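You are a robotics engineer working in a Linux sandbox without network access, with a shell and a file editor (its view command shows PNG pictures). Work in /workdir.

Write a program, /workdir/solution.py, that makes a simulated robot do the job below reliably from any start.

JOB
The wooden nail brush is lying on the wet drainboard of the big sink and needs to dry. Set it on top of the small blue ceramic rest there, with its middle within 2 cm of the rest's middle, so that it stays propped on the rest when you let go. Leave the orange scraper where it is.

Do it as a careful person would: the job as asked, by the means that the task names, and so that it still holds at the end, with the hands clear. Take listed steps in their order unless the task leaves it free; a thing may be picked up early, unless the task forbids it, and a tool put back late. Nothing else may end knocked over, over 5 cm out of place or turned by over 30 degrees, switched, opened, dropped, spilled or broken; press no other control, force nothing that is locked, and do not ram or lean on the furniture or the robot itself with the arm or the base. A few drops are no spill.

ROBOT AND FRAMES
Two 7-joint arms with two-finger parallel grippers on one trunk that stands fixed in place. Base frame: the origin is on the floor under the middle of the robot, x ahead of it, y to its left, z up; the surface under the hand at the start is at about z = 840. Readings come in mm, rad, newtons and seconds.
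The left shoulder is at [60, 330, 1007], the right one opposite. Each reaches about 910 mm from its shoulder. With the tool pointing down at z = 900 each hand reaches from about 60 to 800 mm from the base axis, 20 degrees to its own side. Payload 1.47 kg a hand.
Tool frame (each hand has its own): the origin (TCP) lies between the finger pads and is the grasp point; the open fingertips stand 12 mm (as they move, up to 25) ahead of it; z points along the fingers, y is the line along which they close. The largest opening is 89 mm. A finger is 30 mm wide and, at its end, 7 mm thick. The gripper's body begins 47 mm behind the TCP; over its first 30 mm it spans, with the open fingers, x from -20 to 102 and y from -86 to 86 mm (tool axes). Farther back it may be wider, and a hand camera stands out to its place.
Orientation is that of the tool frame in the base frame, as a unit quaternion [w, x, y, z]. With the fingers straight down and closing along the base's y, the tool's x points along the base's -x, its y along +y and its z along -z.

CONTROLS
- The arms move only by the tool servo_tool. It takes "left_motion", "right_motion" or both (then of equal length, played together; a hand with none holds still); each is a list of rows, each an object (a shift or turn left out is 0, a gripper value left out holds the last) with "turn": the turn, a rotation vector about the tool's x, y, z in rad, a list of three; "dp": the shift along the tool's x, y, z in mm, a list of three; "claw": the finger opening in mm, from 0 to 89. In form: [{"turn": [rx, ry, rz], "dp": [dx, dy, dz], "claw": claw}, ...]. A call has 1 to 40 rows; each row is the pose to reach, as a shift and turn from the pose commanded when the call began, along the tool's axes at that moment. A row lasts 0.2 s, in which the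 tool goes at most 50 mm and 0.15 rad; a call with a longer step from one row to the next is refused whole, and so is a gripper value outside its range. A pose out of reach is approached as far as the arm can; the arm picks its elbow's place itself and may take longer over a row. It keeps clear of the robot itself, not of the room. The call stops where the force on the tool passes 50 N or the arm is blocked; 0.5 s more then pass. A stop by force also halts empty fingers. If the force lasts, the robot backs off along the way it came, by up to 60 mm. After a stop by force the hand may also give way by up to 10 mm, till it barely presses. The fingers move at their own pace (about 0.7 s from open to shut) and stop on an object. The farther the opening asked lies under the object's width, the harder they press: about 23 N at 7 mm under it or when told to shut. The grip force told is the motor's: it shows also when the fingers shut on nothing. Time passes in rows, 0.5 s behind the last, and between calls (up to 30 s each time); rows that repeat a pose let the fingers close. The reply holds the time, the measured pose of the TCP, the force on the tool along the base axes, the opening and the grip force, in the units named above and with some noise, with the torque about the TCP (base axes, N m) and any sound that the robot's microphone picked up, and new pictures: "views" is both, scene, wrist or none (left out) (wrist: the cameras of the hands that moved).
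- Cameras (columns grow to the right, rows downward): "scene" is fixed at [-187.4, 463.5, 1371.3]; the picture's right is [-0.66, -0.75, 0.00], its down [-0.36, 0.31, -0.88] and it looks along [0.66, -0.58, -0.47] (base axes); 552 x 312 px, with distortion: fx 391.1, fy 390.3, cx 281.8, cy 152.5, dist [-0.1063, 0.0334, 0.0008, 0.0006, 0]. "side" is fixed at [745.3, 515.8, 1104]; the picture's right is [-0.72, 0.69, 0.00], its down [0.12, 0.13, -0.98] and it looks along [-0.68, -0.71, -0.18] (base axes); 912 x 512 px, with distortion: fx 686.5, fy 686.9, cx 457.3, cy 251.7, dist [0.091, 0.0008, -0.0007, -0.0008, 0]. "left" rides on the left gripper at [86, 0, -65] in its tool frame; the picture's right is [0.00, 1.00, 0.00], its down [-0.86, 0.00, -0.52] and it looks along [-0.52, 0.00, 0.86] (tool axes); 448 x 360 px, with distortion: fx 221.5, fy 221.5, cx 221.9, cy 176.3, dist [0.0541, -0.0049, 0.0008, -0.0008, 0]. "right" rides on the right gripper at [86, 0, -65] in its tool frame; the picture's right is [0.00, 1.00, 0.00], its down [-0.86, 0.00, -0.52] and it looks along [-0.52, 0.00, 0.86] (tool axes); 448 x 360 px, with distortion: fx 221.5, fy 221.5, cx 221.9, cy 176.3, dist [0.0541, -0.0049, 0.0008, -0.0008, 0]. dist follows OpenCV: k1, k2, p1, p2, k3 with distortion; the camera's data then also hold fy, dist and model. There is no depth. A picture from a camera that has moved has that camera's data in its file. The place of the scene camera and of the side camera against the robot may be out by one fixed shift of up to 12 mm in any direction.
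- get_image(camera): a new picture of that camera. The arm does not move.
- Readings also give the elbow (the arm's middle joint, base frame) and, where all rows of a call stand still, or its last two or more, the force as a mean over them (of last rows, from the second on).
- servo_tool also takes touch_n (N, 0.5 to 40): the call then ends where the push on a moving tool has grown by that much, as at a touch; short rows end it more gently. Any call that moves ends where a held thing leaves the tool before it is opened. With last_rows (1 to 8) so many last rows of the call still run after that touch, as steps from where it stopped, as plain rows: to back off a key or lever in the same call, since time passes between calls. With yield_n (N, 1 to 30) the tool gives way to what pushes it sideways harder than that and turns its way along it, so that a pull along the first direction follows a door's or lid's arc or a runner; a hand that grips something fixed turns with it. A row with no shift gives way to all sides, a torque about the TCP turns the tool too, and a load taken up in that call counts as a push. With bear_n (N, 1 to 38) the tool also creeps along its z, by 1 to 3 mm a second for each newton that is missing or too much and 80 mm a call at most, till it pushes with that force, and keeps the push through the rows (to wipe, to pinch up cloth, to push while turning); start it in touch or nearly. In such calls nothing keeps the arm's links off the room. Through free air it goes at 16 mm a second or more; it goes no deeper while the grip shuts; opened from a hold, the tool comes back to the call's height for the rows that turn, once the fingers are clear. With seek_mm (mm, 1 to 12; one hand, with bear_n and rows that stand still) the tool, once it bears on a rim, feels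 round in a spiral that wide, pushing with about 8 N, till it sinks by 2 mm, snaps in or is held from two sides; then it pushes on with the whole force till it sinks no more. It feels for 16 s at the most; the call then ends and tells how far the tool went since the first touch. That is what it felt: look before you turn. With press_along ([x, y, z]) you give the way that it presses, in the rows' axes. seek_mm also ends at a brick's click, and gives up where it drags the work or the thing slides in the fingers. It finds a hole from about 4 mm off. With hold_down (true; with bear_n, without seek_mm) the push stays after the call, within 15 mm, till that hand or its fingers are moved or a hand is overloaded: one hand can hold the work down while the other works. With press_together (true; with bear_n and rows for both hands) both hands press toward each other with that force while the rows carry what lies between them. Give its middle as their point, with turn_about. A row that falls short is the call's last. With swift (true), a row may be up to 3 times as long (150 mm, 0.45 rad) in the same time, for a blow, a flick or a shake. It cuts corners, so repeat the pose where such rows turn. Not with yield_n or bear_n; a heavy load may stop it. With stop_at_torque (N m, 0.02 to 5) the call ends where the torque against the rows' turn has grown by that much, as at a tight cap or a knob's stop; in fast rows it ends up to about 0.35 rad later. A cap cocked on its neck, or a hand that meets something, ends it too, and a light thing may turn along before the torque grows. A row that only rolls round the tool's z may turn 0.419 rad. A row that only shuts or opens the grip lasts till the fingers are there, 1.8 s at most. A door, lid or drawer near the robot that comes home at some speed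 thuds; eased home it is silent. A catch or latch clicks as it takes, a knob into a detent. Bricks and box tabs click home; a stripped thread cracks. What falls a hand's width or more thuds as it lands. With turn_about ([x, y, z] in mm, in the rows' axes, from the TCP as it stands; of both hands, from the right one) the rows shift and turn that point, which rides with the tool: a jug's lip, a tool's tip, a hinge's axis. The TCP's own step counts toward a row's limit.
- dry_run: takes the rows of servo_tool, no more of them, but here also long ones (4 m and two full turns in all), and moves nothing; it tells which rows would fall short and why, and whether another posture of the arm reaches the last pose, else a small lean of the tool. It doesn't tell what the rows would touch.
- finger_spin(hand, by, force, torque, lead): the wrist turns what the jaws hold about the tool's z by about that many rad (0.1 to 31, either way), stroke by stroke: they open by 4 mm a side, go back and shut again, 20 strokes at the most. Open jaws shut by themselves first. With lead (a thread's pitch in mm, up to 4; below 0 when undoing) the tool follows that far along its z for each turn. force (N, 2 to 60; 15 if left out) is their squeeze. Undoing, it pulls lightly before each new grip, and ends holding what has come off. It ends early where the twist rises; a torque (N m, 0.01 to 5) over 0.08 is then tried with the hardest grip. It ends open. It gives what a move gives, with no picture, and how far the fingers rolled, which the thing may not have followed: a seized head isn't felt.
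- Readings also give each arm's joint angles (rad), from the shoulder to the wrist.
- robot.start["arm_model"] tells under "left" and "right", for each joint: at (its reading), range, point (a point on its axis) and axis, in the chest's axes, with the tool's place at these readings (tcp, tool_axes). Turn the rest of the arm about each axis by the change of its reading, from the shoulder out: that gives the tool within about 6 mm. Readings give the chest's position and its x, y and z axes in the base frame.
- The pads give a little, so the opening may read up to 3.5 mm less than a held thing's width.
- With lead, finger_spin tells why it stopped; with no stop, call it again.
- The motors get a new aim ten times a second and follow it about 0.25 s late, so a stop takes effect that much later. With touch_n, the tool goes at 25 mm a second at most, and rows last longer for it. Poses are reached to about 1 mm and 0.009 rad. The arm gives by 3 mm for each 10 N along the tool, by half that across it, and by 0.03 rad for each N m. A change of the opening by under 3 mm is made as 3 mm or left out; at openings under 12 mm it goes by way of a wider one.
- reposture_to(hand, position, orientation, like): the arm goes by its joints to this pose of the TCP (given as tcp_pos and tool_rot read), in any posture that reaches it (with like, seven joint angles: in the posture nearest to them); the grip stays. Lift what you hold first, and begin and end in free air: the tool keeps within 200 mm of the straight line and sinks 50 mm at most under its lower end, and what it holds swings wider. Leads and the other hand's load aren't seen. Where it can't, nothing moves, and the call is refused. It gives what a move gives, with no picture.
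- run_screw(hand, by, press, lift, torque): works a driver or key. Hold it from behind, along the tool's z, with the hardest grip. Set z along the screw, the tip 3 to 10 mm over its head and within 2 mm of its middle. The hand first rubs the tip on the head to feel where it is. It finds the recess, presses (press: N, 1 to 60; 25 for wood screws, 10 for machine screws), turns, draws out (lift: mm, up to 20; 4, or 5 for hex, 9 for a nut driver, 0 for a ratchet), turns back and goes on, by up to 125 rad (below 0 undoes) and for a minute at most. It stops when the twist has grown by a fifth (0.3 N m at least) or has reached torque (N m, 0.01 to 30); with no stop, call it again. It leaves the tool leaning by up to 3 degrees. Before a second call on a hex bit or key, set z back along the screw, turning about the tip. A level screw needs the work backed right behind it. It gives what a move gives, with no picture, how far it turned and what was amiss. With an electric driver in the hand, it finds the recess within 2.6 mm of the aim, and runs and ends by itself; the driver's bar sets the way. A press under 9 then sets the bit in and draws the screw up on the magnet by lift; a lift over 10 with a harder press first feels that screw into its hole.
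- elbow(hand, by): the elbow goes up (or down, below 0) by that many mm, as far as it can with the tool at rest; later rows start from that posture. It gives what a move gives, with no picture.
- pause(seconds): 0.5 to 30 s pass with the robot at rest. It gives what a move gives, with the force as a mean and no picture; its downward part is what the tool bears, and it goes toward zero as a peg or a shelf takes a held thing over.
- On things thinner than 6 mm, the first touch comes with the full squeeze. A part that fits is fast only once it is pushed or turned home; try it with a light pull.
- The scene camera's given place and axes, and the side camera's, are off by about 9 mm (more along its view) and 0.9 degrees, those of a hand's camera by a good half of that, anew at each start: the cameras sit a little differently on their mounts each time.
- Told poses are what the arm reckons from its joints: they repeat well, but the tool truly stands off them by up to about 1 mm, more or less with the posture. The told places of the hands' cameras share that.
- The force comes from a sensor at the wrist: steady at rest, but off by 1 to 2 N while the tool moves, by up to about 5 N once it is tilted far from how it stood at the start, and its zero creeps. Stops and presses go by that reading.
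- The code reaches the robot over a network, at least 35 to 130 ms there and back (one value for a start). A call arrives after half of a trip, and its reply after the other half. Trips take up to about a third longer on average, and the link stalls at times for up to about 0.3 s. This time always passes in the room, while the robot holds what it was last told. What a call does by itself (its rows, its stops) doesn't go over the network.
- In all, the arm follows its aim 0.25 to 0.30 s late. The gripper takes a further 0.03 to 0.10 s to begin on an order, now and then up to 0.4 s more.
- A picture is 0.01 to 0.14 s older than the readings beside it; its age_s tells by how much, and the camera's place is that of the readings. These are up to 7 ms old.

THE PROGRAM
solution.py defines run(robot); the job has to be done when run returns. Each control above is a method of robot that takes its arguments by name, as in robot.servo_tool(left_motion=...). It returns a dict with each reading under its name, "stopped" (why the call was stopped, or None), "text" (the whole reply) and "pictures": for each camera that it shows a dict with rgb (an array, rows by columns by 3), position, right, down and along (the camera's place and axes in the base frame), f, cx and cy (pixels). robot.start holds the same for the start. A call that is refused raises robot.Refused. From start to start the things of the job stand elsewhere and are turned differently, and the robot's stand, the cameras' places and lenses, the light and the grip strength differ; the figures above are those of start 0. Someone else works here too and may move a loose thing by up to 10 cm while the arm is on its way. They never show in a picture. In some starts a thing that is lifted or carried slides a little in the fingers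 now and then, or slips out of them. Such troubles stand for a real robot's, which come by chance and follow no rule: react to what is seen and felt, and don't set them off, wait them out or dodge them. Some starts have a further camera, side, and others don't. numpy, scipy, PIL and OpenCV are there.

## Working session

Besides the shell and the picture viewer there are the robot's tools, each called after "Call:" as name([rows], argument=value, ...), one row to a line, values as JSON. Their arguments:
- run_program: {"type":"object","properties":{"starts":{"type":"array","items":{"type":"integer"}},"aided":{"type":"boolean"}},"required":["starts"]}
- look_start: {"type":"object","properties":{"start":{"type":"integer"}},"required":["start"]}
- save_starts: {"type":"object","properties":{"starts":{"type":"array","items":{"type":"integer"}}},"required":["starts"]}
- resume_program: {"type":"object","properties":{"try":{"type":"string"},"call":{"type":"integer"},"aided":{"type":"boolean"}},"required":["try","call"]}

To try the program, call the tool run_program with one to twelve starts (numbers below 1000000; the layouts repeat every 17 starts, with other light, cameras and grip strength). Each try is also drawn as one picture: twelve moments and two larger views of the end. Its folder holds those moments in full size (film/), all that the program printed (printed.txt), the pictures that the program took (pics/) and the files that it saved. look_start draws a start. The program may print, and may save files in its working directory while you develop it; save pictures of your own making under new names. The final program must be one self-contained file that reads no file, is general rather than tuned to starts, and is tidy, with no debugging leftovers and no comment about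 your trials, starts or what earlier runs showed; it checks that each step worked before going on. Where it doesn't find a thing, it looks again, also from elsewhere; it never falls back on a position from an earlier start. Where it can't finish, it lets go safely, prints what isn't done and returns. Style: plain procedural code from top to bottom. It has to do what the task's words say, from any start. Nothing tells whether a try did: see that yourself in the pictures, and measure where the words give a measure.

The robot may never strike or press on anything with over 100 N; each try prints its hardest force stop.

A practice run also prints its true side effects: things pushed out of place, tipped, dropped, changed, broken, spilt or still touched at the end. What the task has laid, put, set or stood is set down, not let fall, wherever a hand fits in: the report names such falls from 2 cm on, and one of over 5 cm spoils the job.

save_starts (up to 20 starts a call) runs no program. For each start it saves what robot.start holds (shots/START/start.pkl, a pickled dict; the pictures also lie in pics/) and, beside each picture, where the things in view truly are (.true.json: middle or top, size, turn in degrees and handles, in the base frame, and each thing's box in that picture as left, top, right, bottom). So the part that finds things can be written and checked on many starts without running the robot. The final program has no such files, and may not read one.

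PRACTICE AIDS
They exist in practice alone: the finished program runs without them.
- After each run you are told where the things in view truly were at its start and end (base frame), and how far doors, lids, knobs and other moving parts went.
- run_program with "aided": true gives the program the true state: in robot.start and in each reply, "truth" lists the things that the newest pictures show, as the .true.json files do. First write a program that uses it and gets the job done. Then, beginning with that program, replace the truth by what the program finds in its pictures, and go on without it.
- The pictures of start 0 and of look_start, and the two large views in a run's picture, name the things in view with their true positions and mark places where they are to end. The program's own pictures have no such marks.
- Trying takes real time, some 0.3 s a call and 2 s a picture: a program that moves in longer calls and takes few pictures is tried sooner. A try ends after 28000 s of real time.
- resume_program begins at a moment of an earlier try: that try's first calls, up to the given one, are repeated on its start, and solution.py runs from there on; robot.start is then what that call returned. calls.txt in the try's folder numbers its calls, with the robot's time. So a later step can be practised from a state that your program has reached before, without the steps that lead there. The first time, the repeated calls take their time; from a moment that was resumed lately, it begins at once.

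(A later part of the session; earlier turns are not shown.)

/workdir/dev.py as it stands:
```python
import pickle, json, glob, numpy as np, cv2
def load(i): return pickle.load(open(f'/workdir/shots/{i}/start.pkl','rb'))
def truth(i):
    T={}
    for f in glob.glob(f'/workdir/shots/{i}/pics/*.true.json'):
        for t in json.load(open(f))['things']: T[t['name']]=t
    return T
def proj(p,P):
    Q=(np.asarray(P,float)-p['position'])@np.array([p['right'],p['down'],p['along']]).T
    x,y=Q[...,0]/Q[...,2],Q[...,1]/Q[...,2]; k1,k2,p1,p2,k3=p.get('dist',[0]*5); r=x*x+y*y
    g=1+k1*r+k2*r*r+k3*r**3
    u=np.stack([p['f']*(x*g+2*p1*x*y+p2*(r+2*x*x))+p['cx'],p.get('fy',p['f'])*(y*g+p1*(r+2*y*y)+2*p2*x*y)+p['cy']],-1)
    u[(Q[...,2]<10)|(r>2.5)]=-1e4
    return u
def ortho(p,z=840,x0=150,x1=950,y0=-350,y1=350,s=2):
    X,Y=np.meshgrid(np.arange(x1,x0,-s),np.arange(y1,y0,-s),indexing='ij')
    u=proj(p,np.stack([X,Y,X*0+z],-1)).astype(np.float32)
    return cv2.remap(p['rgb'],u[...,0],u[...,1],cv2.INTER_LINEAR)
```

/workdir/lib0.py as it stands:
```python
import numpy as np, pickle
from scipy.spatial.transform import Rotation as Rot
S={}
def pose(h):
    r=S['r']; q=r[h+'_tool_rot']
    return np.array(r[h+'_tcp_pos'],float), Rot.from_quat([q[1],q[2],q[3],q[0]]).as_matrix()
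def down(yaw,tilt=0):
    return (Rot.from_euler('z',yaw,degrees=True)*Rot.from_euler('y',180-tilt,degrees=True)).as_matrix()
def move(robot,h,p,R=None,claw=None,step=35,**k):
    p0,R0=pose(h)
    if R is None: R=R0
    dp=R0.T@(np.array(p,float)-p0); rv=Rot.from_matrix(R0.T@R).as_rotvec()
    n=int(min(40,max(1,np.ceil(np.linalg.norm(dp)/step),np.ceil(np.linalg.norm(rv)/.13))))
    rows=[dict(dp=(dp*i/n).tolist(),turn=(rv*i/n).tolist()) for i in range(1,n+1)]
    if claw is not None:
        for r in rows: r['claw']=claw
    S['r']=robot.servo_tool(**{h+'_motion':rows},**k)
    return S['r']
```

View /workdir/v/o.png

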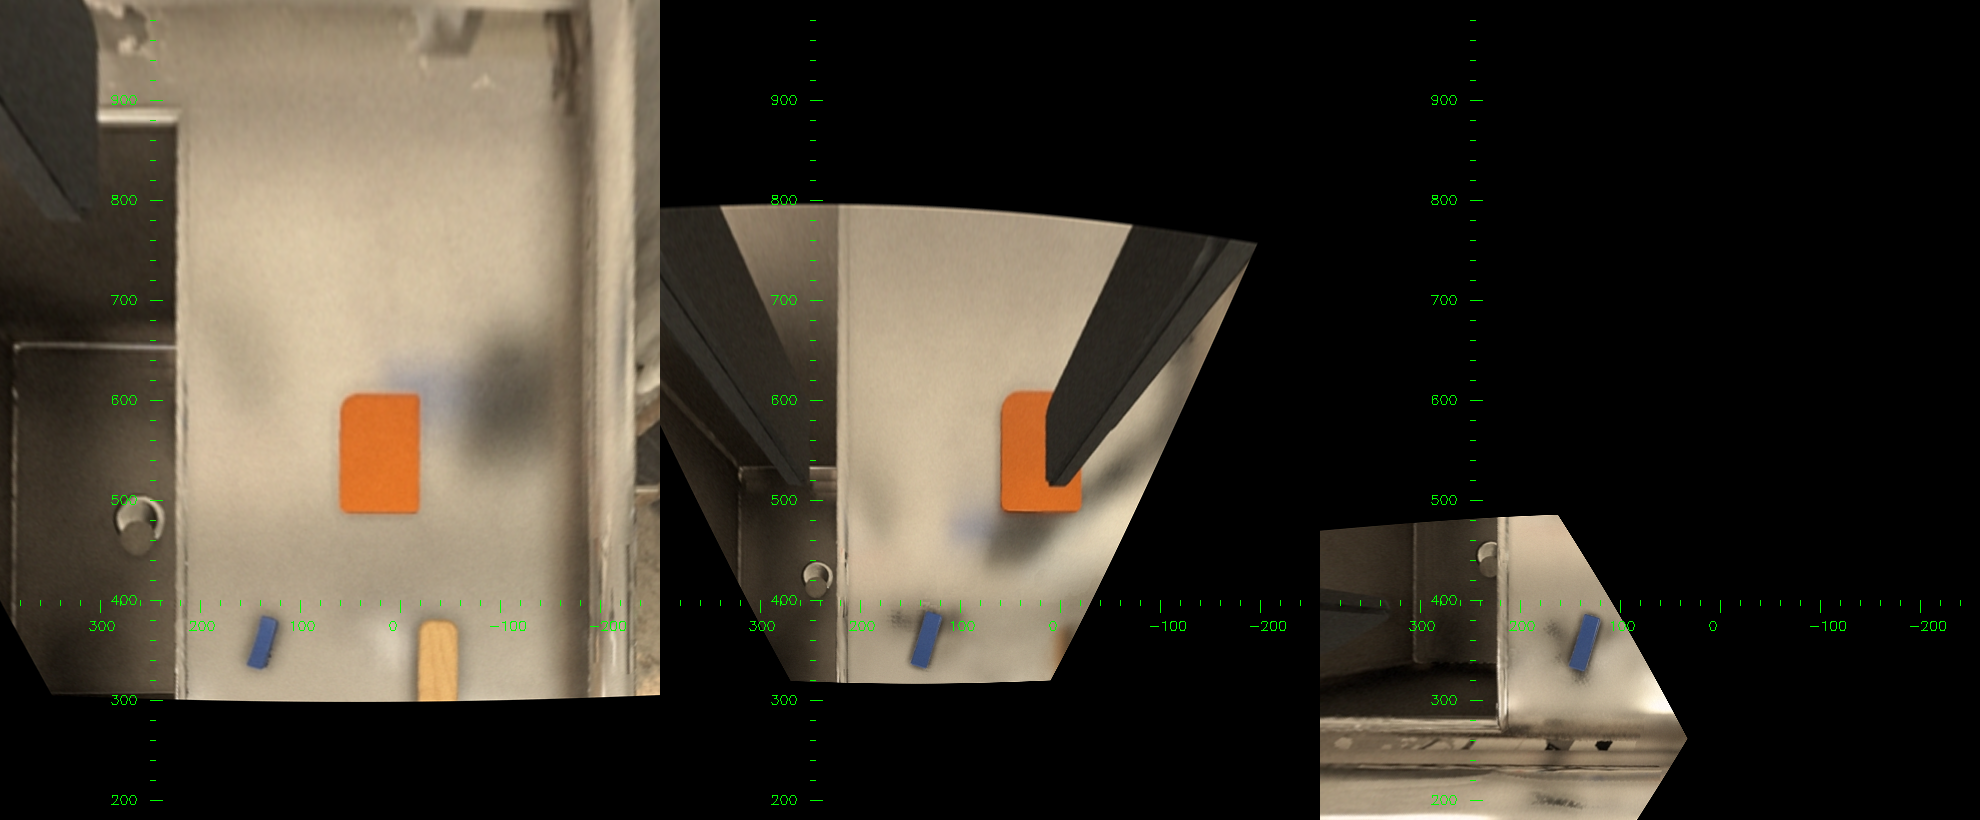

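```bash
cd /workdir; cat > p1.py <<'E'
"""Set the wooden nail brush on the blue ceramic rest on the drainboard.

Lengths are in mm and angles in rad. Poses are 4 x 4 matrices. A "station" of a hand is
[x, y, z, heading, lean]: the TCP's place, the turn about the vertical, and the lean about
the closing line that raises the hand camera.
"""
import itertools

import cv2
import numpy as np
from numpy.linalg import inv, norm
from scipy.ndimage import map_coordinates
from scipy.optimize import least_squares
from scipy.spatial.transform import Rotation

# The drainboard's frame lies at the basin's near corner: x to the back, y into the basin.
BOARD_Z = 840.0
BASIN_LENGTH = 594.0
FRONT_RIM, SIDE_RIM, BACKSPLASH = -19.0, -390.0, 660.0
RIM_HEIGHT, RIM_RADIUS = 60.0, 20.0

# The brush's frame lies in the middle of its wooden block, the rest's under its middle.
WOOD = np.array([47.6, 18.0, 9.6])
BRISTLES = np.array([42.0, 14.0, 23.8])
REST = np.array([25.5, 7.8, 14.7])

OPEN, NARROW, GRIP = 89.0, 56.0, 26.0
PAD = 13.0          # from the TCP to the part of the pads that takes the wood


# ---------------------------------------------------------------- geometry

def frame(position=(0, 0, 0), turn=(0, 0, 0)):
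    pose = np.eye(4)
    pose[:3, :3] = Rotation.from_rotvec(turn).as_matrix()
    pose[:3, 3] = position
    return pose


def apply(pose, points):
    return np.asarray(points, float) @ pose[:3, :3].T + pose[:3, 3]


def heading_of(pose):
    return np.arctan2(pose[1, 0], pose[0, 0])


def nearest(angle, to, period):
    return to + (angle - to + period / 2) % period - period / 2


def ramp(value, zero, one):
    return np.clip((value - zero) / (one - zero), 0, 1)


def box(xs, ys, zs):
    return np.array(list(itertools.product(xs, ys, zs)), float)


def wood_shape():
    """A shape is a list of convex parts, each given by its corners."""
    corner, edge = 12.5, 3.2
    around, up = np.meshgrid(np.radians(np.arange(7.5, 360, 15)), np.radians([-90, -45, -1, 1, 45, 90]))
    radius = corner - edge + edge * np.cos(up)
    rounding = np.stack([radius * np.cos(around), radius * np.sin(around), edge * np.sin(up)], -1).reshape(-1, 3)
    return [rounding + np.sign(rounding) * (WOOD - [corner, corner, edge])]


def rest_shape():
    sides = (-REST[1], REST[1])
    parts = [box((-10, 10), sides, (0, 9.6))]
    for s in (-1, 1):
        parts.append(np.vstack([box([10 * s], sides, (0, 9.6)), box([23 * s], sides, [0]),
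                                box([REST[0] * s], sides, [REST[2] - 0.5])]))
    return parts


def fingertip(opening):
    """How far the fingertips stand ahead of the TCP."""
    return np.interp(opening, [36, 45, 60, 75, 89], [24.0, 23.3, 20.8, 17.0, 11.5])


def finger_shape(opening):
    tip, parts = fingertip(opening), []
    for s in (-1, 1):
        y = s * (opening / 2 + np.array([0.2, 1.7, 8.0, 10.7]))
        parts += [box((-14.9, 13.3), y[[0, 2]], (tip - 50, tip - 0.2)),
                  box((-15.0, 14.4), y[[1, 2]], (tip - 50, tip)),
                  box((-15.0, 12.3), y[[1, 3]], (tip - 50, tip - 14.7))]
    return parts


WOOD_SHAPE, REST_SHAPE = wood_shape(), rest_shape()
BRUSH_POINTS = np.vstack([WOOD_SHAPE[0], box((-BRISTLES[0], BRISTLES[0]), (-BRISTLES[1], BRISTLES[1]), [-BRISTLES[2]])])


# ---------------------------------------------------------------- pictures

def make_view(picture):
    """A picture with its camera's pose and maps of how wood-like, blue and dark it is."""
    view = {key: picture[key] for key in ("f", "cx", "cy")}
    view["fy"], view["dist"] = picture.get("fy", picture["f"]), picture.get("dist", np.zeros(5))
    axes = np.array([picture["right"], picture["down"], picture["along"]], float).T
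    view["pose"] = frame(picture["position"], Rotation.from_matrix(axes).as_rotvec())
    view["image"] = cv2.GaussianBlur(picture["rgb"].astype(np.float32), (0, 0), 0.7)
    log = np.log(view["image"] + 8)
    red, yellow, light = log[..., 0] - log[..., 1], log[..., 1] - log[..., 2], view["image"].mean(-1)
    steel = (light >= np.percentile(light, 45)) & (light < 240) & (abs(red) < 0.2) & (abs(yellow) < 0.25)
    if steel.sum() < 100:
        steel = light >= 0
    red, yellow = red - np.median(red[steel]), yellow - np.median(yellow[steel])
    view["light"] = light = light / (np.median(light[steel]) + 1)
    view["wood"] = ramp(yellow, 0.10, 0.22) * ramp(red, 0.42, 0.32) * ramp(light, 0.25, 0.40)
    view["blue"] = ramp(-red - yellow, 0.25, 0.65) * ramp(light, 0.10, 0.20)
    view["dark"] = ramp(light, 0.55, 0.33)
    view["hidden"] = np.zeros(light.shape, np.uint8)
    return view


def project(view, points):
    """Pixels of points given in the base frame."""
    local = (points - view["pose"][:3, 3]) @ view["pose"][:3, :3]
    depth = np.maximum(local[..., 2], 5.0)
    x, y = local[..., 0] / depth, local[..., 1] / depth
    k1, k2, p1, p2, k3 = view["dist"]
    r = np.minimum(x * x + y * y, 2.0)
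    gain = 1 + r * (k1 + r * (k2 + r * k3))
    u = x * gain + 2 * p1 * x * y + p2 * (r + 2 * x * x)
    v = y * gain + 2 * p2 * x * y + p1 * (r + 2 * y * y)
    return np.stack([view["f"] * u + view["cx"], view["fy"] * v + view["cy"]], -1)


def onto_level(view, pixels, z):
    """Where the rays through these pixels meet the level z."""
    lens = np.array([[view["f"], 0, view["cx"]], [0, view["fy"], view["cy"]], [0, 0, 1]])
    flat = cv2.undistortPoints(pixels.astype(float)[:, None], lens, np.array(view["dist"], float))[:, 0]
    rays = np.c_[flat, np.ones(len(flat))] @ view["pose"][:3, :3].T
    origin = view["pose"][:3, 3]
    return origin + rays * (z - origin[2]) / np.minimum(rays[:, 2:], -0.01)


def sample(image, pixels, outside=0):
    return map_coordinates(image, [pixels[..., 1], pixels[..., 0]], order=1, cval=outside, output=np.float32)


def silhouette(view, parts, pose, grow=0):
    mask = np.zeros_like(view["hidden"])
    for part in parts:
        corners = np.clip(project(view, apply(pose, part)), -5000, 5000)
        cv2.fillConvexPoly(mask, cv2.convexHull(np.round(corners).astype(np.int32)), 1)
    return cv2.dilate(mask, np.ones((2 * grow + 1, 2 * grow + 1), np.uint8))


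def outline(view, parts, pose):
    """Points of a shape (in its own frame) on its outline in the picture, and the outward normals."""
    rings = []
    for part in parts:
        corners = project(view, apply(pose, part))
        order = cv2.convexHull(corners.astype(np.float32), returnPoints=False)[:, 0]
        along = np.roll(corners[order], -1, 0) - corners[order]
        length = norm(along, axis=1) + 1e-9
        rings.append((part[order], corners[order], length, along[:, ::-1] * [1, -1] / length[:, None]))
    points, normals = [], []
    for k, (corners, _, length, out) in enumerate(rings):
        ends = np.cumsum(length)
        way = np.linspace(0, ends[-1], int(np.clip(ends[-1] / 2, 24, 200)), endpoint=False)
        side = np.searchsorted(ends, way)
        back = ((ends[side] - way) / length[side])[:, None]
        own = corners[side] * back + np.roll(corners, -1, 0)[side] * (1 - back)
        beyond = project(view, apply(pose, own)) + out[side]
        free = np.ones(len(own), bool)
        for _, pixels, _, other in rings[:k] + rings[k + 1:]:
            free &= (beyond @ other.T - (pixels * other).sum(1)).max(1) > 0
        points.append(own[free])
        normals.append(out[side][free])
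    return np.vstack(points), np.vstack(normals)


def find_edges(view, colour, pixels, normals, reach):
    """Along each normal, the sharpest edge at which the colour ends, and whether there is one."""
    steps = np.arange(-reach - 2, reach + 2.1, 0.5)
    rays = pixels[:, None] + steps[:, None] * normals[:, None]
    like = sample(view[colour], rays)
    shade = np.stack([sample(view["image"][..., c], rays) for c in range(3)], -1)
    slope = norm(shade[:, 5:-3] - shade[:, 3:-5], axis=2)
    blocked = sample(view["hidden"], rays, outside=1) > 0
    score = slope * ramp(like[:, :-8] - like[:, 8:], 0.2, 0.6) * ~(blocked[:, :-8] | blocked[:, 8:])
    row, best = np.arange(len(score)), np.clip(score.argmax(1), 1, score.shape[1] - 2)
    before, peak, after = (slope[row, best + k] for k in (-1, 0, 1))
    fine = np.clip(0.5 * (after - before) / np.maximum(2 * peak - before - after, 1e-3), -1, 1)
    return pixels + (steps[4:-4][best] + 0.5 * fine)[:, None] * normals, score[row, best] > 4


def fit(view, parts, colour, guess, slack, reaches=(10, 6, 4, 2)):
    """Fit a shape's outline to the picture's edges.

    slack: how far the guess may be out along (mm) and about (degrees) its own axes.
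    Returns the pose, the share of the outline in sight, and the share of that which lies on edges.
    """
    unit = np.r_[slack[:3], np.radians(slack[3:])]
    change = np.zeros(6)

    def moved(change):
        return guess @ frame(*np.split(change * unit, 2))

    def misfit(change, points, normals, edges, scale):
        gap = ((project(view, apply(moved(change), points)) - edges) * normals).sum(1) / scale
        return np.r_[0.6 * np.sign(gap) * np.sqrt(np.log1p(gap ** 2)), change]

    for reach in reaches:
        points, normals = outline(view, parts, moved(change))
        pixels = project(view, apply(moved(change), points))
        edges, found = find_edges(view, colour, pixels, normals, reach)
        if found.sum() < 8:
            return moved(change), 0.0, 0.0
        change = least_squares(misfit, change, max_nfev=15,
                               args=(points[found], normals[found], edges[found], max(0.7, reach / 4))).x
    pixels = project(view, apply(moved(change), points))
    in_sight = sample(view["hidden"], pixels + 2 * normals, outside=1) == 0
    on_edge = found & (abs(((pixels - edges) * normals).sum(1)) < 1.5)
    return moved(change), in_sight.mean(), (on_edge & in_sight).sum() / max(in_sight.sum(), 1)


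def fit_mount(view, tool, mount, opening):
    """The camera's pose in the tool frame, from where it sees the fingers, and how well they fit."""
    camera = tool @ mount
    view = dict(view, pose=camera)
    fingers = [apply(inv(mount), part) for part in finger_shape(opening)]
    view["hidden"] = silhouette(view, [box((-30, 30), (-80, 80), (-36, -24))], tool)
    fits = [fit(view, fingers, "dark", camera @ frame([0, 0, ahead]), (5, 5, 6, 0.7, 0.7, 0.7), (24, 14, 8, 4, 2))
            for ahead in (0, -8, 8)]
    seen, _, support = max(fits, key=lambda result: result[2])
    return mount @ inv(seen) @ camera, support


def find_board(views):
    """The drainboard's frame, from the dark basin beside it, and the contrast of the basin's edges."""
    cell, corner = 2.0, np.array([-100.0, -900.0])
    grid = np.stack(np.meshgrid(corner[0] + cell * np.arange(700), corner[1] + cell * np.arange(900), [BOARD_Z],
                                indexing="ij"), -1)[:, :, 0]
    total, count = np.zeros(grid.shape[:2]), np.zeros(grid.shape[:2])
    for view in views:
        pixels = project(view, grid)
        seen = sample(view["hidden"], pixels, outside=1) == 0
        total += seen * np.log(np.clip(sample(view["light"], pixels), 0.2, 1.2))
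        count += seen
    top = np.pad(np.where(count > 0, total / np.maximum(count, 1), np.nan), 1, constant_values=np.nan)

    def brightness(places, points):
        cos, sin = np.cos(places[:, 2:]), np.sin(places[:, 2:])
        x = places[:, :1] + cos * points[:, 0] - sin * points[:, 1]
        y = places[:, 1:2] + sin * points[:, 0] + cos * points[:, 1]
        return top[np.clip((x - corner[0]) / cell + 1.5, 0, top.shape[0] - 1).astype(int),
                   np.clip((y - corner[1]) / cell + 1.5, 0, top.shape[1] - 1).astype(int)]

    long_side, short_side = np.linspace(20, BASIN_LENGTH - 20, 20), np.linspace(20, 240, 8)
    edge = np.vstack([box(long_side, [0], [0]), box((0, BASIN_LENGTH), short_side, [0])])[:, :2]
    inward = np.array([[0, 1]] * 20 + [[1, 0]] * 8 + [[-1, 0]] * 8)
    middle = box(long_side[::4], (-300, -180, -60), [0])[:, :2]
    best = np.array([350.0, 200.0, 0.0])
    for step, turn, counts in ((12, 3, (25, 40, 25)), (4, 1, (5, 5, 4)), (1.5, 0.3, (4, 4, 4))):
        places = best + box(*(np.arange(-n, n + 1) for n in counts)) * [step, step, np.radians(turn)]
        band = inward * (step + 1.5)
        contrast = np.nansum(np.clip(brightness(places, edge - band) - brightness(places, edge + band), -0.8, 0.8), 1)
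        score = contrast + np.nansum(np.minimum(brightness(places, middle) + 0.4, 0), 1)
        best = places[score.argmax()]
    return frame([best[0], best[1], BOARD_Z], [0, 0, best[2]]), contrast[score.argmax()] / len(edge)


def on_board(board, point, margin=0.0):
    x, y, _ = apply(inv(board), point)
    return FRONT_RIM + margin < x < BACKSPLASH - margin and SIDE_RIM + margin < y < -margin


def blobs(view, colour, board, height, area):
    """Place and heading of each patch of this colour on the board that has about this area."""
    mask = ((view[colour] > 0.5) & (view["hidden"] == 0)).astype(np.uint8)
    mask = cv2.morphologyEx(mask, cv2.MORPH_OPEN, np.ones((3, 3), np.uint8))
    found = []
    for contour in cv2.findContours(mask, cv2.RETR_EXTERNAL, cv2.CHAIN_APPROX_NONE)[0]:
        if len(contour) < 16:
            continue
        flat = onto_level(view, contour[:, 0], board[2, 3] + height)[:, :2].astype(np.float32)
        moments = cv2.moments(flat)
        if 0.2 * area < moments["m00"] < 4 * area:
            place = np.array([moments["m10"], moments["m01"]]) / moments["m00"]
            if on_board(board, [*place, 0], -10):
                found.append((place, 0.5 * np.arctan2(2 * moments["mu11"], moments["mu20"] - moments["mu02"])))
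    return found


def best_fit(view, parts, colour, guesses, slack):
    """The best of the fits from these guesses and its quality (0 to 1), or None if none is good."""
    best = None
    for guess in guesses:
        pose, in_sight, support = fit(view, parts, colour, guess, slack)
        inside = (silhouette(view, parts, pose) > 0) & (view["hidden"] == 0)
        if in_sight > 0.45 and support > 0.55 and inside.any() and view[colour][inside].mean() > 0.5:
            if best is None or in_sight * support > best[1]:
                best = pose, in_sight * support
    return best


def spot_rest(view, board):
    guesses = [frame([*place, board[2, 3]], [0, 0, heading + turn])
               for place, heading in blobs(view, "blue", board, 10, 4 * REST[0] * REST[1]) for turn in (0, -0.6, 0.6)]
    return best_fit(view, REST_SHAPE, "blue", guesses, (30, 30, 0.5, 0.1, 0.1, 40))


def spot_brush(view, board):
    height = BRISTLES[2]
    guesses = [frame([*place, board[2, 3] + height], [0, 0, heading + turn])
               for place, heading in blobs(view, "wood", board, height, 4 * WOOD[0] * WOOD[1]) for turn in (0, -0.5, 0.5)]
    return best_fit(view, WOOD_SHAPE, "wood", guesses, (30, 30, 4, 1, 1, 40))
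E
cat > t1.py <<'E'
from p1 import *
import dev,sys,time
def tool(r,h):
    q=r[h+'_tool_rot']; return frame(r[h+'_tcp_pos'],Rotation.from_quat([q[1],q[2],q[3],q[0]]).as_rotvec())
for i in map(int,sys.argv[1:]):
    s=dev.load(i); T=dev.truth(i); V={c:make_view(p) for c,p in s['pictures'].items()}; t=time.time(); q=[]
    for h in('left','right'):
        v=V[h]; tl=tool(s,h); m,sup=fit_mount(v,tl,inv(tl)@v['pose'],s[h+'_gripper_width']); q.append(round(sup,2))
        if sup>.4: v['pose']=tl@m
        v['hidden']=silhouette(v,finger_shape(88.8)+[box((-20,20),(s*45,s*90),(-45,-22)) for s in (-1,1)],tl,3)
    t1=time.time(); B,c=find_board([V['left'],V['right']]); t2=time.time()
    print(i,'cal',[float(a) for a in q],'board',np.round(B[:2,3]),round(np.degrees(heading_of(B)),1),round(c,2),'t',round(t1-t,1),round(t2-t1,1),'rest in board',np.round(apply(inv(B),T['chopstick rest']['centre'])[:2]-[FRONT_RIM,SIDE_RIM]),'brush',np.round(apply(inv(B),T['nail brush']['centre'])[:2]-[FRONT_RIM,SIDE_RIM]))
    for nm,f in (('nail brush',spot_brush),('chopstick rest',spot_rest)):
        o=[]
        for c,v in V.items():
            r=f(v,B)
            o.append(f'{c}: -' if r is None else f"{c}: {norm(r[0][:2,3]-T[nm]['centre'][:2]):.1f}mm {np.degrees(nearest(heading_of(r[0])-np.radians(T[nm]['yaw']),0,np.pi)):.0f}d z{r[0][2,3]:.0f} q{r[1]:.2f}")
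        print('     ',nm[:5],' | '.join(o))
E
time python3 t1.py $(seq 0 16)
```

```text
0 cal [0.49, 0.85] board [279. 224.] 0.0 0.71 t 0.3 1.0 rest in board [ 99. 300.] brush [ 73. 131.]
      nail  scene: 19.6mm -0d z862 q0.88 | right: 0.6mm -0d z857 q0.90 | left: - | side: 11.9mm -2d z862 q0.99
      chops scene: 27.0mm -7d z840 q0.75 | right: 2.7mm 1d z840 q0.88 | left: 2.7mm -1d z840 q0.77 | side: -
1 cal [0.51, 0.77] board [242. 222.] 0.7 0.51 t 0.4 0.8 rest in board [202. 310.] brush [338. 249.]
      nail  scene: 12.2mm -0d z864 q0.99 | right: 2.4mm -0d z863 q0.97 | left: 1.8mm -0d z865 q0.59 | side: 11.5mm 0d z860 q0.98
      chops scene: - | right: 2.7mm 1d z840 q0.88 | left: 2.2mm 0d z840 q0.91 | side: -
2 cal [0.48, 0.98] board [264. 226.] 0.0 0.57 t 0.3 0.6 rest in board [304. 278.] brush [130. 242.]
      nail  scene: 10.1mm 0d z865 q0.91 | right: 2.4mm 0d z865 q0.95 | left: 1.7mm -1d z863 q0.96 | side: 11.9mm -3d z870 q0.99
      chops scene: 5.2mm -0d z840 q0.96 | right: 3.1mm 2d z840 q0.79 | left: 4.2mm -0d z840 q0.94 | side: 20.0mm -1d z840 q0.82
3 cal [0.5, 0.95] board [228. 226.] -0.3 0.34 t 0.3 0.7 rest in board [87. 35.] brush [301. 201.]
      nail  scene: 6.8mm -1d z864 q1.00 | right: 2.3mm -0d z863 q0.88 | left: 2.9mm -1d z862 q0.99 | side: 16.0mm -1d z869 q0.91
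      chops scene: - | right: 1.6mm 0d z840 q0.96 | left: - | side: -
4 cal [0.5, 0.85] board [232. 222.] 0.3 0.65 t 0.4 0.8 rest in board [433. 281.] brush [325. 173.]
      nail  scene: 11.8mm 0d z862 q0.98 | right: 3.8mm -0d z863 q0.78 | left: - | side: 3.9mm 1d z867 q0.97
      chops scene: 8.7mm -0d z840 q0.98 | right: - | left: 0.6mm -1d z840 q0.98 | side: 9.3mm 2d z840 q0.81
5 cal [0.41, 0.86] board [206. 272.] 0.0 0.6 t 0.4 0.7 rest in board [122. 285.] brush [ 96. 348.]
      nail  scene: 16.1mm 1d z864 q0.91 | right: - | left: 4.0mm -1d z867 q0.77 | side: 10.3mm -0d z864 q0.81
      chops scene: - | right: - | left: 5.9mm -6d z840 q0.33 | side: -
6 cal [0.49, 0.83] board [275. 275.] 0.0 0.71 t 0.4 0.8 rest in board [199. 251.] brush [400. 301.]
      nail  scene: 29.8mm -1d z860 q0.78 | right: 1.4mm -0d z862 q0.62 | left: 2.2mm 1d z862 q0.81 | side: 7.7mm -1d z869 q0.99
      chops scene: 28.8mm -1d z840 q0.94 | right: 2.9mm 0d z840 q0.95 | left: 3.1mm -2d z840 q0.89 | side: 2.9mm 0d z840 q0.77
7 cal [0.41, 0.78] board [274. 177.] 0.3 0.5 t 0.4 0.9 rest in board [268.  86.] brush [269. 357.]
      nail  scene: - | right: 6.1mm -1d z862 q0.97 | left: 2.3mm -0d z862 q0.93 | side: 8.8mm 1d z871 q0.95
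      chops scene: 25.9mm 2d z840 q0.96 | right: 5.2mm 0d z840 q0.94 | left: - | side: -
8 cal [0.51, 0.92] board [231. 274.] 0.0 0.48 t 0.3 0.8 rest in board [147. 190.] brush [402. 146.]
      nail  scene: 13.0mm 0d z861 q0.92 | right: 2.2mm 0d z864 q0.58 | left: 2.9mm -2d z863 q0.88 | side: 14.6mm 0d z869 q0.81
      chops scene: - | right: 2.3mm 0d z840 q0.92 | left: 1.5mm 1d z840 q0.92 | side: -
9 cal [0.53, 0.87] board [283. 170.] 0.6 0.51 t 0.4 0.8 rest in board [161.  73.] brush [392. 106.]
      nail  scene: 6.8mm 1d z862 q0.85 | right: 1.6mm -0d z865 q0.96 | left: - | side: 9.8mm -1d z862 q0.97
      chops scene: - | right: 1.5mm 1d z840 q0.90 | left: 1.8mm -1d z840 q0.94 | side: 5.2mm -0d z840 q0.66
10 cal [0.49, 0.77] board [246. 178.] 0.3 0.44 t 0.4 0.8 rest in board [ 82. 275.] brush [194. 309.]
      nail  scene: 1.1mm -1d z862 q0.95 | right: 3.6mm -0d z864 q0.97 | left: 3.2mm -0d z863 q0.98 | side: 16.6mm 0d z865 q0.97
      chops scene: 4.7mm 0d z840 q0.90 | right: 3.6mm -0d z840 q0.89 | left: 5.1mm -1d z840 q0.61 | side: 18.2mm -1d z840 q0.73
11 cal [0.48, 0.86] board [229. 223.] 0.0 0.62 t 0.4 0.8 rest in board [331. 129.] brush [135. 291.]
      nail  scene: 25.3mm 1d z863 q0.96 | right: 0.3mm -0d z863 q0.97 | left: 3.9mm -0d z857 q1.00 | side: 17.7mm 1d z866 q0.98
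      chops scene: - | right: 1.1mm 0d z840 q0.94 | left: 5.4mm 2d z840 q0.68 | side: -
12 cal [0.48, 0.92] board [236. 174.] -0.3 0.44 t 0.4 0.8 rest in board [171.  29.] brush [121. 215.]
      nail  scene: 3.6mm -1d z863 q0.88 | right: 1.2mm -0d z864 q0.96 | left: 2.0mm -0d z858 q0.96 | side: 8.4mm -2d z874 q0.95
      chops scene: 4.1mm -1d z840 q0.85 | right: 1.2mm -1d z840 q0.92 | left: 3.1mm -0d z840 q0.72 | side: -
13 cal [0.48, 0.97] board [231. 225.] 0.3 0.4 t 0.4 0.8 rest in board [388.  88.] brush [198. 177.]
      nail  scene: 8.0mm 1d z862 q0.90 | right: 1.6mm -1d z864 q0.46 | left: 3.2mm -0d z863 q0.94 | side: 8.4mm -1d z862 q0.83
      chops scene: 1.5mm 9d z840 q0.76 | right: 13.2mm -9d z840 q0.37 | left: 10.8mm -5d z840 q0.67 | side: 8.0mm -21d z840 q0.59
14 cal [0.86, 0.91] board [608. 274.] -45.0 0.4 t 0.4 0.9 rest in board [230.  27.] brush [ 85. 223.]
      nail  scene: 14.4mm -1d z862 q0.81 | right: 2.0mm 0d z863 q0.87 | left: 2.7mm 3d z859 q0.88 | side: 29.2mm -2d z866 q0.96
      chops scene: 16.2mm 0d z840 q0.96 | right: - | left: 6.3mm 1d z840 q0.96 | side: 36.8mm -1d z840 q0.84
15 cal [0.49, 0.98] board [232. 221.] 0.3 0.42 t 0.3 0.7 rest in board [604.  72.] brush [135.  73.]
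      nail  scene: 29.5mm -1d z865 q0.93 | right: 1.5mm -1d z864 q0.97 | left: 1.8mm 0d z863 q0.98 | side: 6.6mm 1d z864 q0.98
      chops scene: 19.7mm 1d z840 q0.96 | right: 2.8mm 2d z840 q0.94 | left: 1.1mm -1d z840 q0.60 | side: 10.4mm 1d z840 q0.96
16 cal [0.57, 0.76] board [219. 230.] -0.3 0.45 t 0.3 0.6 rest in board [178. 225.] brush [228. 342.]
      nail  scene: 11.6mm -0d z863 q0.94 | right: 4.5mm 0d z867 q0.99 | left: 4.6mm -1d z862 q1.00 | side: 11.6mm -1d z868 q0.93
      chops scene: 9.2mm 1d z840 q0.96 | right: 3.4mm 0d z840 q0.94 | left: 13.6mm 9d z840 q0.49 | side: -
real	0m33.654s
user	0m29.260s
sys	0m4.065s
```

```bash
cd /workdir; cat lib0.py > solution.py; cat >> solution.py <<'E'
def run(robot):
    S['r']=robot.start
    h='right'
    T={t['name']:t for t in robot.start['truth']}
    move(robot,'left',[280,440,1100])
    c=np.array(T['chopstick rest']['centre']); a=-45 if c[0]>480 else 0
    u=np.array([np.cos(np.radians(a)),np.sin(np.radians(a)),0]); v=np.array([-u[1],u[0],0])
    p=c+u*70; p[2]=0
    move(robot,h,c+[0,0,130]+70*u,down(a),claw=0,views='wrist')
    for z in (4,15,28,40,48):
        move(robot,h,p+v*5+[0,0,864+z],down(a))
        r=move(robot,h,p-v*45+[0,0,864+z],touch_n=2,step=1.3); print(z,'tcp from rest',round((c-r['right_tcp_pos'])@v,1),r['stopped'] is not None)
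        move(robot,h,p+v*5+[0,0,864+z])
    move(robot,h,c+[0,0,130]+70*u,down(a))
    move(robot,h,c+[0,0,100]+70*u+40*v,down(a),views='wrist')
E
```

```text
(no output)
```

Call:
run_program(starts=[3,12,14], aided=true)

```text
start 3: the program ran to its end; ended at 46 s after 19 calls; force stops 0; side effects: none; picture: runs/004_start3/film.png
truly, at the start (base frame, mm): nail brush middle [509.0, 35.0, 857.0], turned 180.0 degrees; chopstick rest middle [294.0, -130.0, 847.0], turned -79.0 degrees; dough scraper middle [570.0, 144.0, 841.0], turned 180.0 degrees
truly, at the end (base frame, mm): nail brush middle [509.0, 35.0, 857.0], turned 180.0 degrees; chopstick rest middle [294.0, -130.0, 847.0], turned -79.0 degrees; dough scraper middle [570.0, 144.0, 841.0], turned 180.0 degrees
4 tcp from rest 22.8 True
15 tcp from rest 27.6 True
28 tcp from rest 27.5 True
40 tcp from rest 29.6 True
48 tcp from rest 35.3 True

start 12: the program ran to its end; ended at 41 s after 19 calls; force stops 0; side effects: none; picture: runs/004_start12/film.png
truly, at the start (base frame, mm): nail brush middle [337.0, -1.0, 857.0], turned 180.0 degrees; chopstick rest middle [386.0, -187.0, 847.0], turned 6.0 degrees; dough scraper middle [481.0, -30.0, 841.0], turned 180.0 degrees
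truly, at the end (base frame, mm): nail brush middle [337.0, -1.0, 857.0], turned 180.0 degrees; chopstick rest middle [386.0, -187.0, 847.0], turned 6.0 degrees; dough scraper middle [481.0, -30.0, 841.0], turned 180.0 degrees
4 tcp from rest 16.0 True
15 tcp from rest 20.5 True
28 tcp from rest 20.4 True
40 tcp from rest 22.6 True
48 tcp from rest 28.9 True

start 14: the program ran to its end; ended at 42 s after 19 calls; force stops 0; side effects: none; picture: runs/004_start14/film.png
truly, at the start (base frame, mm): nail brush middle [537.0, 110.0, 857.0], turned 135.0 degrees; chopstick rest middle [501.0, -132.0, 847.0], turned 75.0 degrees
truly, at the end (base frame, mm): nail brush middle [537.0, 110.0, 857.0], turned 135.0 degrees; chopstick rest middle [501.0, -132.0, 847.0], turned 75.0 degrees; dough scraper middle [797.0, -9.0, 841.0], turned 135.0 degrees
4 tcp from rest 13.7 True
15 tcp from rest 18.0 True
28 tcp from rest 18.0 True
40 tcp from rest 20.2 True
48 tcp from rest 26.3 True
```

```bash
cd /workdir; cat > p2.py <<'E'


# ---------------------------------------------------------------- moving

def tool_pose(station):
    return frame(station[:3], [0, 0, station[3]]) @ frame(turn=[0, np.pi + station[4], 0])


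def raised(station, by):
    return station + [0, 0, by, 0, 0]


def tool_now(job, hand):
    w, x, y, z = job["now"][hand + "_tool_rot"]
    return frame(job["now"][hand + "_tcp_pos"], Rotation.from_quat([x, y, z, w]).as_rotvec())


def station_now(job, hand):
    """The heading counts on through whole turns, so that the wrist is not wound up."""
    tool = tool_now(job, hand)
    heading = nearest(np.arctan2(-tool[0, 1], tool[1, 1]), job["heading"][hand], 2 * np.pi)
    return np.r_[tool[:3, 3], heading, np.arctan2(tool[2, 0], -tool[2, 2])]


def opening_now(job, hand):
    return job["now"][hand + "_gripper_width"]


def rows_for(job, hand, stations, claw=None):
    start, rows, turn = inv(tool_now(job, hand)), [], np.zeros(3)
    for station in stations:
        step = start @ tool_pose(station)
        short = Rotation.from_matrix(step[:3, :3]).as_rotvec()
        long = short * (1 - 2 * np.pi / max(norm(short), 1e-9))
        turn = min(short, long, key=lambda option: norm(option - turn))
        rows.append({"dp": step[:3, 3].tolist(), "turn": turn.tolist()})
        if claw is not None:
            rows[-1]["claw"] = float(claw)
    return rows


def servo(job, hand, rows, **options):
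    job["now"] = job["robot"].servo_tool(**{hand + "_motion": rows}, **options)
    job["heading"][hand] = station_now(job, hand)[3]
    return job["now"]["stopped"]


def move(job, hand, goal, claw=None, pace=30.0):
    """Go to a station in a straight line, easing in and out. Tells whether the hand got there."""
    for _ in range(8):
        start = station_now(job, hand)
        way = goal - start
        count = max(norm(way[:3]) / pace, norm(way[3:]) / 0.09, 1.0)
        share = min(1.0, 26 / count)
        t = np.linspace(0, 1, int(np.ceil(count * share)) + 1)[1:]
        if servo(job, hand, rows_for(job, hand, start + np.outer(t * t * (3 - 2 * t), way * share), claw)):
            return False
        if share == 1.0:
            break
    miss = goal - station_now(job, hand)
    return norm(miss[:3]) < 6 and norm(miss[3:]) < 0.05


def feel(job, hand, goal, pace, force=2.5):
    """Go slowly to a station. Tells whether a touch stopped the hand on the way."""
    start = station_now(job, hand)
    count = int(np.clip(np.ceil(max(norm((goal - start)[:3]) / pace, norm((goal - start)[3:]) / 0.05)), 1, 40))
    return bool(servo(job, hand, rows_for(job, hand, np.linspace(start, goal, count + 1)[1:]), touch_n=force))


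def set_claw(job, hand, opening):
    servo(job, hand, [{"claw": float(opening)}] * 3)
    return opening_now(job, hand)


def reachable(job, hand, stations):
    path = [station_now(job, hand)]
    for station in stations:
        path += list(np.linspace(path[-1], station, int(abs(station[3] - path[-1][3]) / 0.8) + 2)[1:])
    try:
        return "short" not in job["robot"].dry_run(**{hand + "_motion": rows_for(job, hand, path[1:])})["text"]
    except job["robot"].Refused:
        return False
E
cat p1.py p2.py > solution.py; cat >> solution.py <<'E'
def tr(job):
    r=job['robot'].get_image(camera='side'); T={t['name']:t for t in r['truth']}
    return T
def show(tag,T):
    b,c=T.get('nail brush'),T.get('chopstick rest'); print(tag,b and (b['centre'],b['yaw'],b['tilt'],b['foot_top_z']),c and (c['centre'],c['yaw'],c['tilt']))
def run(robot):
    job=dict(robot=robot,now=robot.start,heading=dict(left=0,right=0)); h='right'
    move(job,'left',np.array([280,440,1100,0,0.]))
    s=station_now(job,h)
    for a in (30,60,90,-180,-270,-300,-340,-400): print(a,reachable(job,h,[s+[0,0,0,np.radians(a),0]]))
    for phi,dx,dy in ((0,0,0),(0,12,4),(90,0,0),(60,0,0),(30,0,0),(0,0,7)):
        for _ in range(2):
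            T=tr(job); b=T['nail brush']
            g=np.r_[b['centre'][:2],b['centre'][2]+7+3+PAD,nearest(np.radians(b['yaw']),-1.6,np.pi),0]
            move(job,h,raised(g,50),claw=NARROW)
        feel(job,h,g,4); w=set_claw(job,h,GRIP); print('width',w,job['now']['right_grasp_force'])
        z=station_now(job,h)[2]-(b['centre'][2]-17)
        move(job,h,np.r_[g[:2],840+z+40,g[3:]],pace=15)
        for _ in range(2):
            T=tr(job); c=T['chopstick rest']; a=np.radians(c['yaw'])
            p=np.r_[apply(frame(c['centre'],[0,0,a]),[dx,dy,0])[:2],855+z,nearest(a+np.radians(phi),-1.6,np.pi),0]
            move(job,h,raised(p,20),pace=20)
        show('hover',tr(job))
        feel(job,h,raised(p,4),4); t=feel(job,h,raised(p,-9),.8,2); print('touch',t,station_now(job,h)[2]-z,job['now']['right_force']); show('touch',tr(job))
        set_claw(job,h,48); show('open',tr(job)); move(job,h,raised(p,60),pace=10); robot.pause(seconds=3)
        T=tr(job); show(f'RESULT {phi,dx,dy}',T)
        if T['nail brush']['tilt']>12: break
E
```

```text
(no output)
```

Call:
run_program(starts=[11,6], aided=true)

```text
start 11: the program ran to its end; ended at 153 s after 130 calls; force stops 0; side effects: none; picture: runs/005_start11/film.png
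truly, at the start (base frame, mm): nail brush middle [345.0, 124.0, 857.0], turned -180.0 degrees; chopstick rest middle [541.0, -38.0, 847.0], turned -165.0 degrees; dough scraper middle [570.0, 52.0, 841.0], turned 180.0 degrees
truly, at the end (base frame, mm): nail brush middle [542.0, -43.0, 872.0], turned -165.0 degrees; chopstick rest middle [541.0, -37.0, 847.0], turned -165.0 degrees; dough scraper middle [570.0, 52.0, 841.0], turned 180.0 degrees
65.0, 0)
touch True 855.4 [0.3, 0.2, 0.1]
touch ([541.0, -38.0, 872.0], -165.0, 0, [855.0, 889.0]) ([541.0, -38.0, 848.0], -165.0, 0)
open ([541.0, -38.0, 872.0], -165.0, 0, [855.0, 889.0]) ([541.0, -38.0, 847.0], -165.0, 0)
RESULT (0, 0, 0) ([541.0, -38.0, 872.0], -165.0, 0, [855.0, 889.0]) ([541.0, -38.0, 847.0], -165.0, 0)
width 36.0 24.4
hover ([531.0, -44.0, 892.0], -165.0, 0, [875.0, 909.0]) ([541.0, -38.0, 847.0], -165.0, 0)
touch True 854.9000000000001 [0.1, 0.2, 0.5]
touch ([531.0, -44.0, 872.0], -165.0, 0, [855.0, 889.0]) ([541.0, -38.0, 848.0], -165.0, 0)
open ([531.0, -45.0, 872.0], -165.0, 0, [855.0, 889.0]) ([541.0, -38.0, 847.0], -165.0, 0)
RESULT (0, 12, 4) ([531.0, -45.0, 872.0], -165.0, 0, [855.0, 889.0]) ([541.0, -38.0, 847.0], -165.0, 0)
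width 36.0 25.2
hover ([541.0, -38.0, 892.0], -75.0, 1, [875.0, 910.0]) ([541.0, -38.0, 847.0], -165.0, 0)
touch True 855.1 [0.0, 0.1, 0.3]
touch ([541.0, -39.0, 872.0], -75.0, 1, [855.0, 890.0]) ([541.0, -38.0, 847.0], -165.0, 0)
open ([540.0, -38.0, 872.0], -75.0, 0, [855.0, 889.0]) ([541.0, -38.0, 847.0], -165.0, 0)
RESULT (90, 0, 0) ([540.0, -38.0, 872.0], -75.0, 0, [855.0, 889.0]) ([541.0, -38.0, 847.0], -165.0, 0)
width 36.0 24.7
hover ([541.0, -39.0, 892.0], -105.0, 0, [875.0, 909.0]) ([541.0, -38.0, 847.0], -165.0, 0)
touch True 855.1999999999999 [0.0, 0.4, 0.5]
touch ([540.0, -39.0, 872.0], -105.0, 1, [855.0, 890.0]) ([541.0, -38.0, 847.0], -165.0, 0)
open ([541.0, -39.0, 872.0], -105.0, 0, [855.0, 889.0]) ([541.0, -38.0, 847.0], -165.0, 0)
RESULT (60, 0, 0) ([541.0, -39.0, 872.0], -105.0, 0, [855.0, 889.0]) ([541.0, -38.0, 847.0], -165.0, 0)
width 36.0 25.8
hover ([541.0, -37.0, 893.0], -135.0, 0, [875.0, 910.0]) ([541.0, -38.0, 847.0], -165.0, 0)
touch True 854.5999999999999 [-0.3, 0.1, 0.8]
touch ([541.0, -38.0, 872.0], -135.0, 0, [855.0, 889.0]) ([542.0, -38.0, 848.0], -165.0, 0)
open ([541.0, -38.0, 872.0], -135.0, 0, [855.0, 889.0]) ([542.0, -38.0, 847.0], -165.0, 0)
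RESULT (30, 0, 0) ([541.0, -38.0, 872.0], -135.0, 0, [855.0, 889.0]) ([542.0, -38.0, 847.0], -165.0, 0)
width 36.0 25.2
hover ([542.0, -44.0, 892.0], -165.0, 0, [875.0, 909.0]) ([541.0, -37.0, 847.0], -165.0, 0)
touch True 855.4 [0.3, 0.1, 0.7]
touch ([542.0, -43.0, 872.0], -165.0, 0, [855.0, 889.0]) ([541.0, -37.0, 848.0], -165.0, 0)
open ([542.0, -43.0, 872.0], -165.0, 0, [855.0, 889.0]) ([541.0, -37.0, 847.0], -165.0, 0)
RESULT (0, 0, 7) ([542.0, -43.0, 872.0], -165.0, 0, [855.0, 889.0]) ([541.0, -37.0, 847.0], -165.0, 0)

start 6: the program ran to its end; ended at 145 s after 130 calls; force stops 0; side effects: none; picture: runs/005_start6/film.png
truly, at the start (base frame, mm): nail brush middle [656.0, 186.0, 857.0], turned 180.0 degrees; chopstick rest middle [455.0, 136.0, 847.0], turned -175.0 degrees; dough scraper middle [661.0, 70.0, 841.0], turned 180.0 degrees
truly, at the end (base frame, mm): nail brush middle [656.0, 186.0, 857.0], turned 180.0 degrees; chopstick rest middle [455.0, 136.0, 847.0], turned -175.0 degrees; dough scraper middle [661.0, 70.0, 841.0], turned 180.0 degrees
[455.0, 136.0, 847.0], -175.0, 0)
touch False 846.0999999999999 [0.1, 0.0, 0.1]
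touch ([656.0, 186.0, 857.0], 180.0, 0, [840.0, 874.0]) ([455.0, 136.0, 847.0], -175.0, 0)
open ([656.0, 186.0, 857.0], 180.0, 0, [840.0, 874.0]) ([455.0, 136.0, 847.0], -175.0, 0)
RESULT (0, 0, 0) ([656.0, 186.0, 857.0], 180.0, 0, [840.0, 874.0]) ([455.0, 136.0, 847.0], -175.0, 0)
width 26.0 0.0
hover ([656.0, 186.0, 857.0], 180.0, 0, [840.0, 874.0]) ([455.0, 136.0, 847.0], -175.0, 0)
touch False 845.8000000000001 [-0.1, 0.0, -0.1]
touch ([656.0, 186.0, 857.0], 180.0, 0, [840.0, 874.0]) ([455.0, 136.0, 847.0], -175.0, 0)
open ([656.0, 186.0, 857.0], 180.0, 0, [840.0, 874.0]) ([455.0, 136.0, 847.0], -175.0, 0)
RESULT (0, 12, 4) ([656.0, 186.0, 857.0], 180.0, 0, [840.0, 874.0]) ([455.0, 136.0, 847.0], -175.0, 0)
width 26.0 0.0
hover ([656.0, 186.0, 857.0], 180.0, 0, [840.0, 874.0]) ([455.0, 136.0, 847.0], -175.0, 0)
touch False 846.0 [-0.1, 0.1, -0.1]
touch ([656.0, 186.0, 857.0], 180.0, 0, [840.0, 874.0]) ([455.0, 136.0, 847.0], -175.0, 0)
open ([656.0, 186.0, 857.0], 180.0, 0, [840.0, 874.0]) ([455.0, 136.0, 847.0], -175.0, 0)
RESULT (90, 0, 0) ([656.0, 186.0, 857.0], 180.0, 0, [840.0, 874.0]) ([455.0, 136.0, 847.0], -175.0, 0)
width 26.0 0.1
hover ([656.0, 186.0, 857.0], 180.0, 0, [840.0, 874.0]) ([455.0, 136.0, 847.0], -175.0, 0)
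touch False 845.9 [-0.2, 0.1, 0.0]
touch ([656.0, 186.0, 857.0], 180.0, 0, [840.0, 874.0]) ([455.0, 136.0, 847.0], -175.0, 0)
open ([656.0, 186.0, 857.0], 180.0, 0, [840.0, 874.0]) ([455.0, 136.0, 847.0], -175.0, 0)
RESULT (60, 0, 0) ([656.0, 186.0, 857.0], 180.0, 0, [840.0, 874.0]) ([455.0, 136.0, 847.0], -175.0, 0)
width 26.0 0.0
hover ([656.0, 186.0, 857.0], 180.0, 0, [840.0, 874.0]) ([455.0, 136.0, 847.0], -175.0, 0)
touch False 845.7 [0.0, 0.2, 0.1]
touch ([656.0, 186.0, 857.0], 180.0, 0, [840.0, 874.0]) ([455.0, 136.0, 847.0], -175.0, 0)
open ([656.0, 186.0, 857.0], 180.0, 0, [840.0, 874.0]) ([455.0, 136.0, 847.0], -175.0, 0)
RESULT (30, 0, 0) ([656.0, 186.0, 857.0], 180.0, 0, [840.0, 874.0]) ([455.0, 136.0, 847.0], -175.0, 0)
width 26.0 0.0
hover ([656.0, 186.0, 857.0], 180.0, 0, [840.0, 874.0]) ([455.0, 136.0, 847.0], -175.0, 0)
touch False 846.5 [-0.1, 0.0, 0.3]
touch ([656.0, 186.0, 857.0], 180.0, 0, [840.0, 874.0]) ([455.0, 136.0, 847.0], -175.0, 0)
open ([656.0, 186.0, 857.0], 180.0, 0, [840.0, 874.0]) ([455.0, 136.0, 847.0], -175.0, 0)
RESULT (0, 0, 7) ([656.0, 186.0, 857.0], 180.0, 0, [840.0, 874.0]) ([455.0, 136.0, 847.0], -175.0, 0)
```

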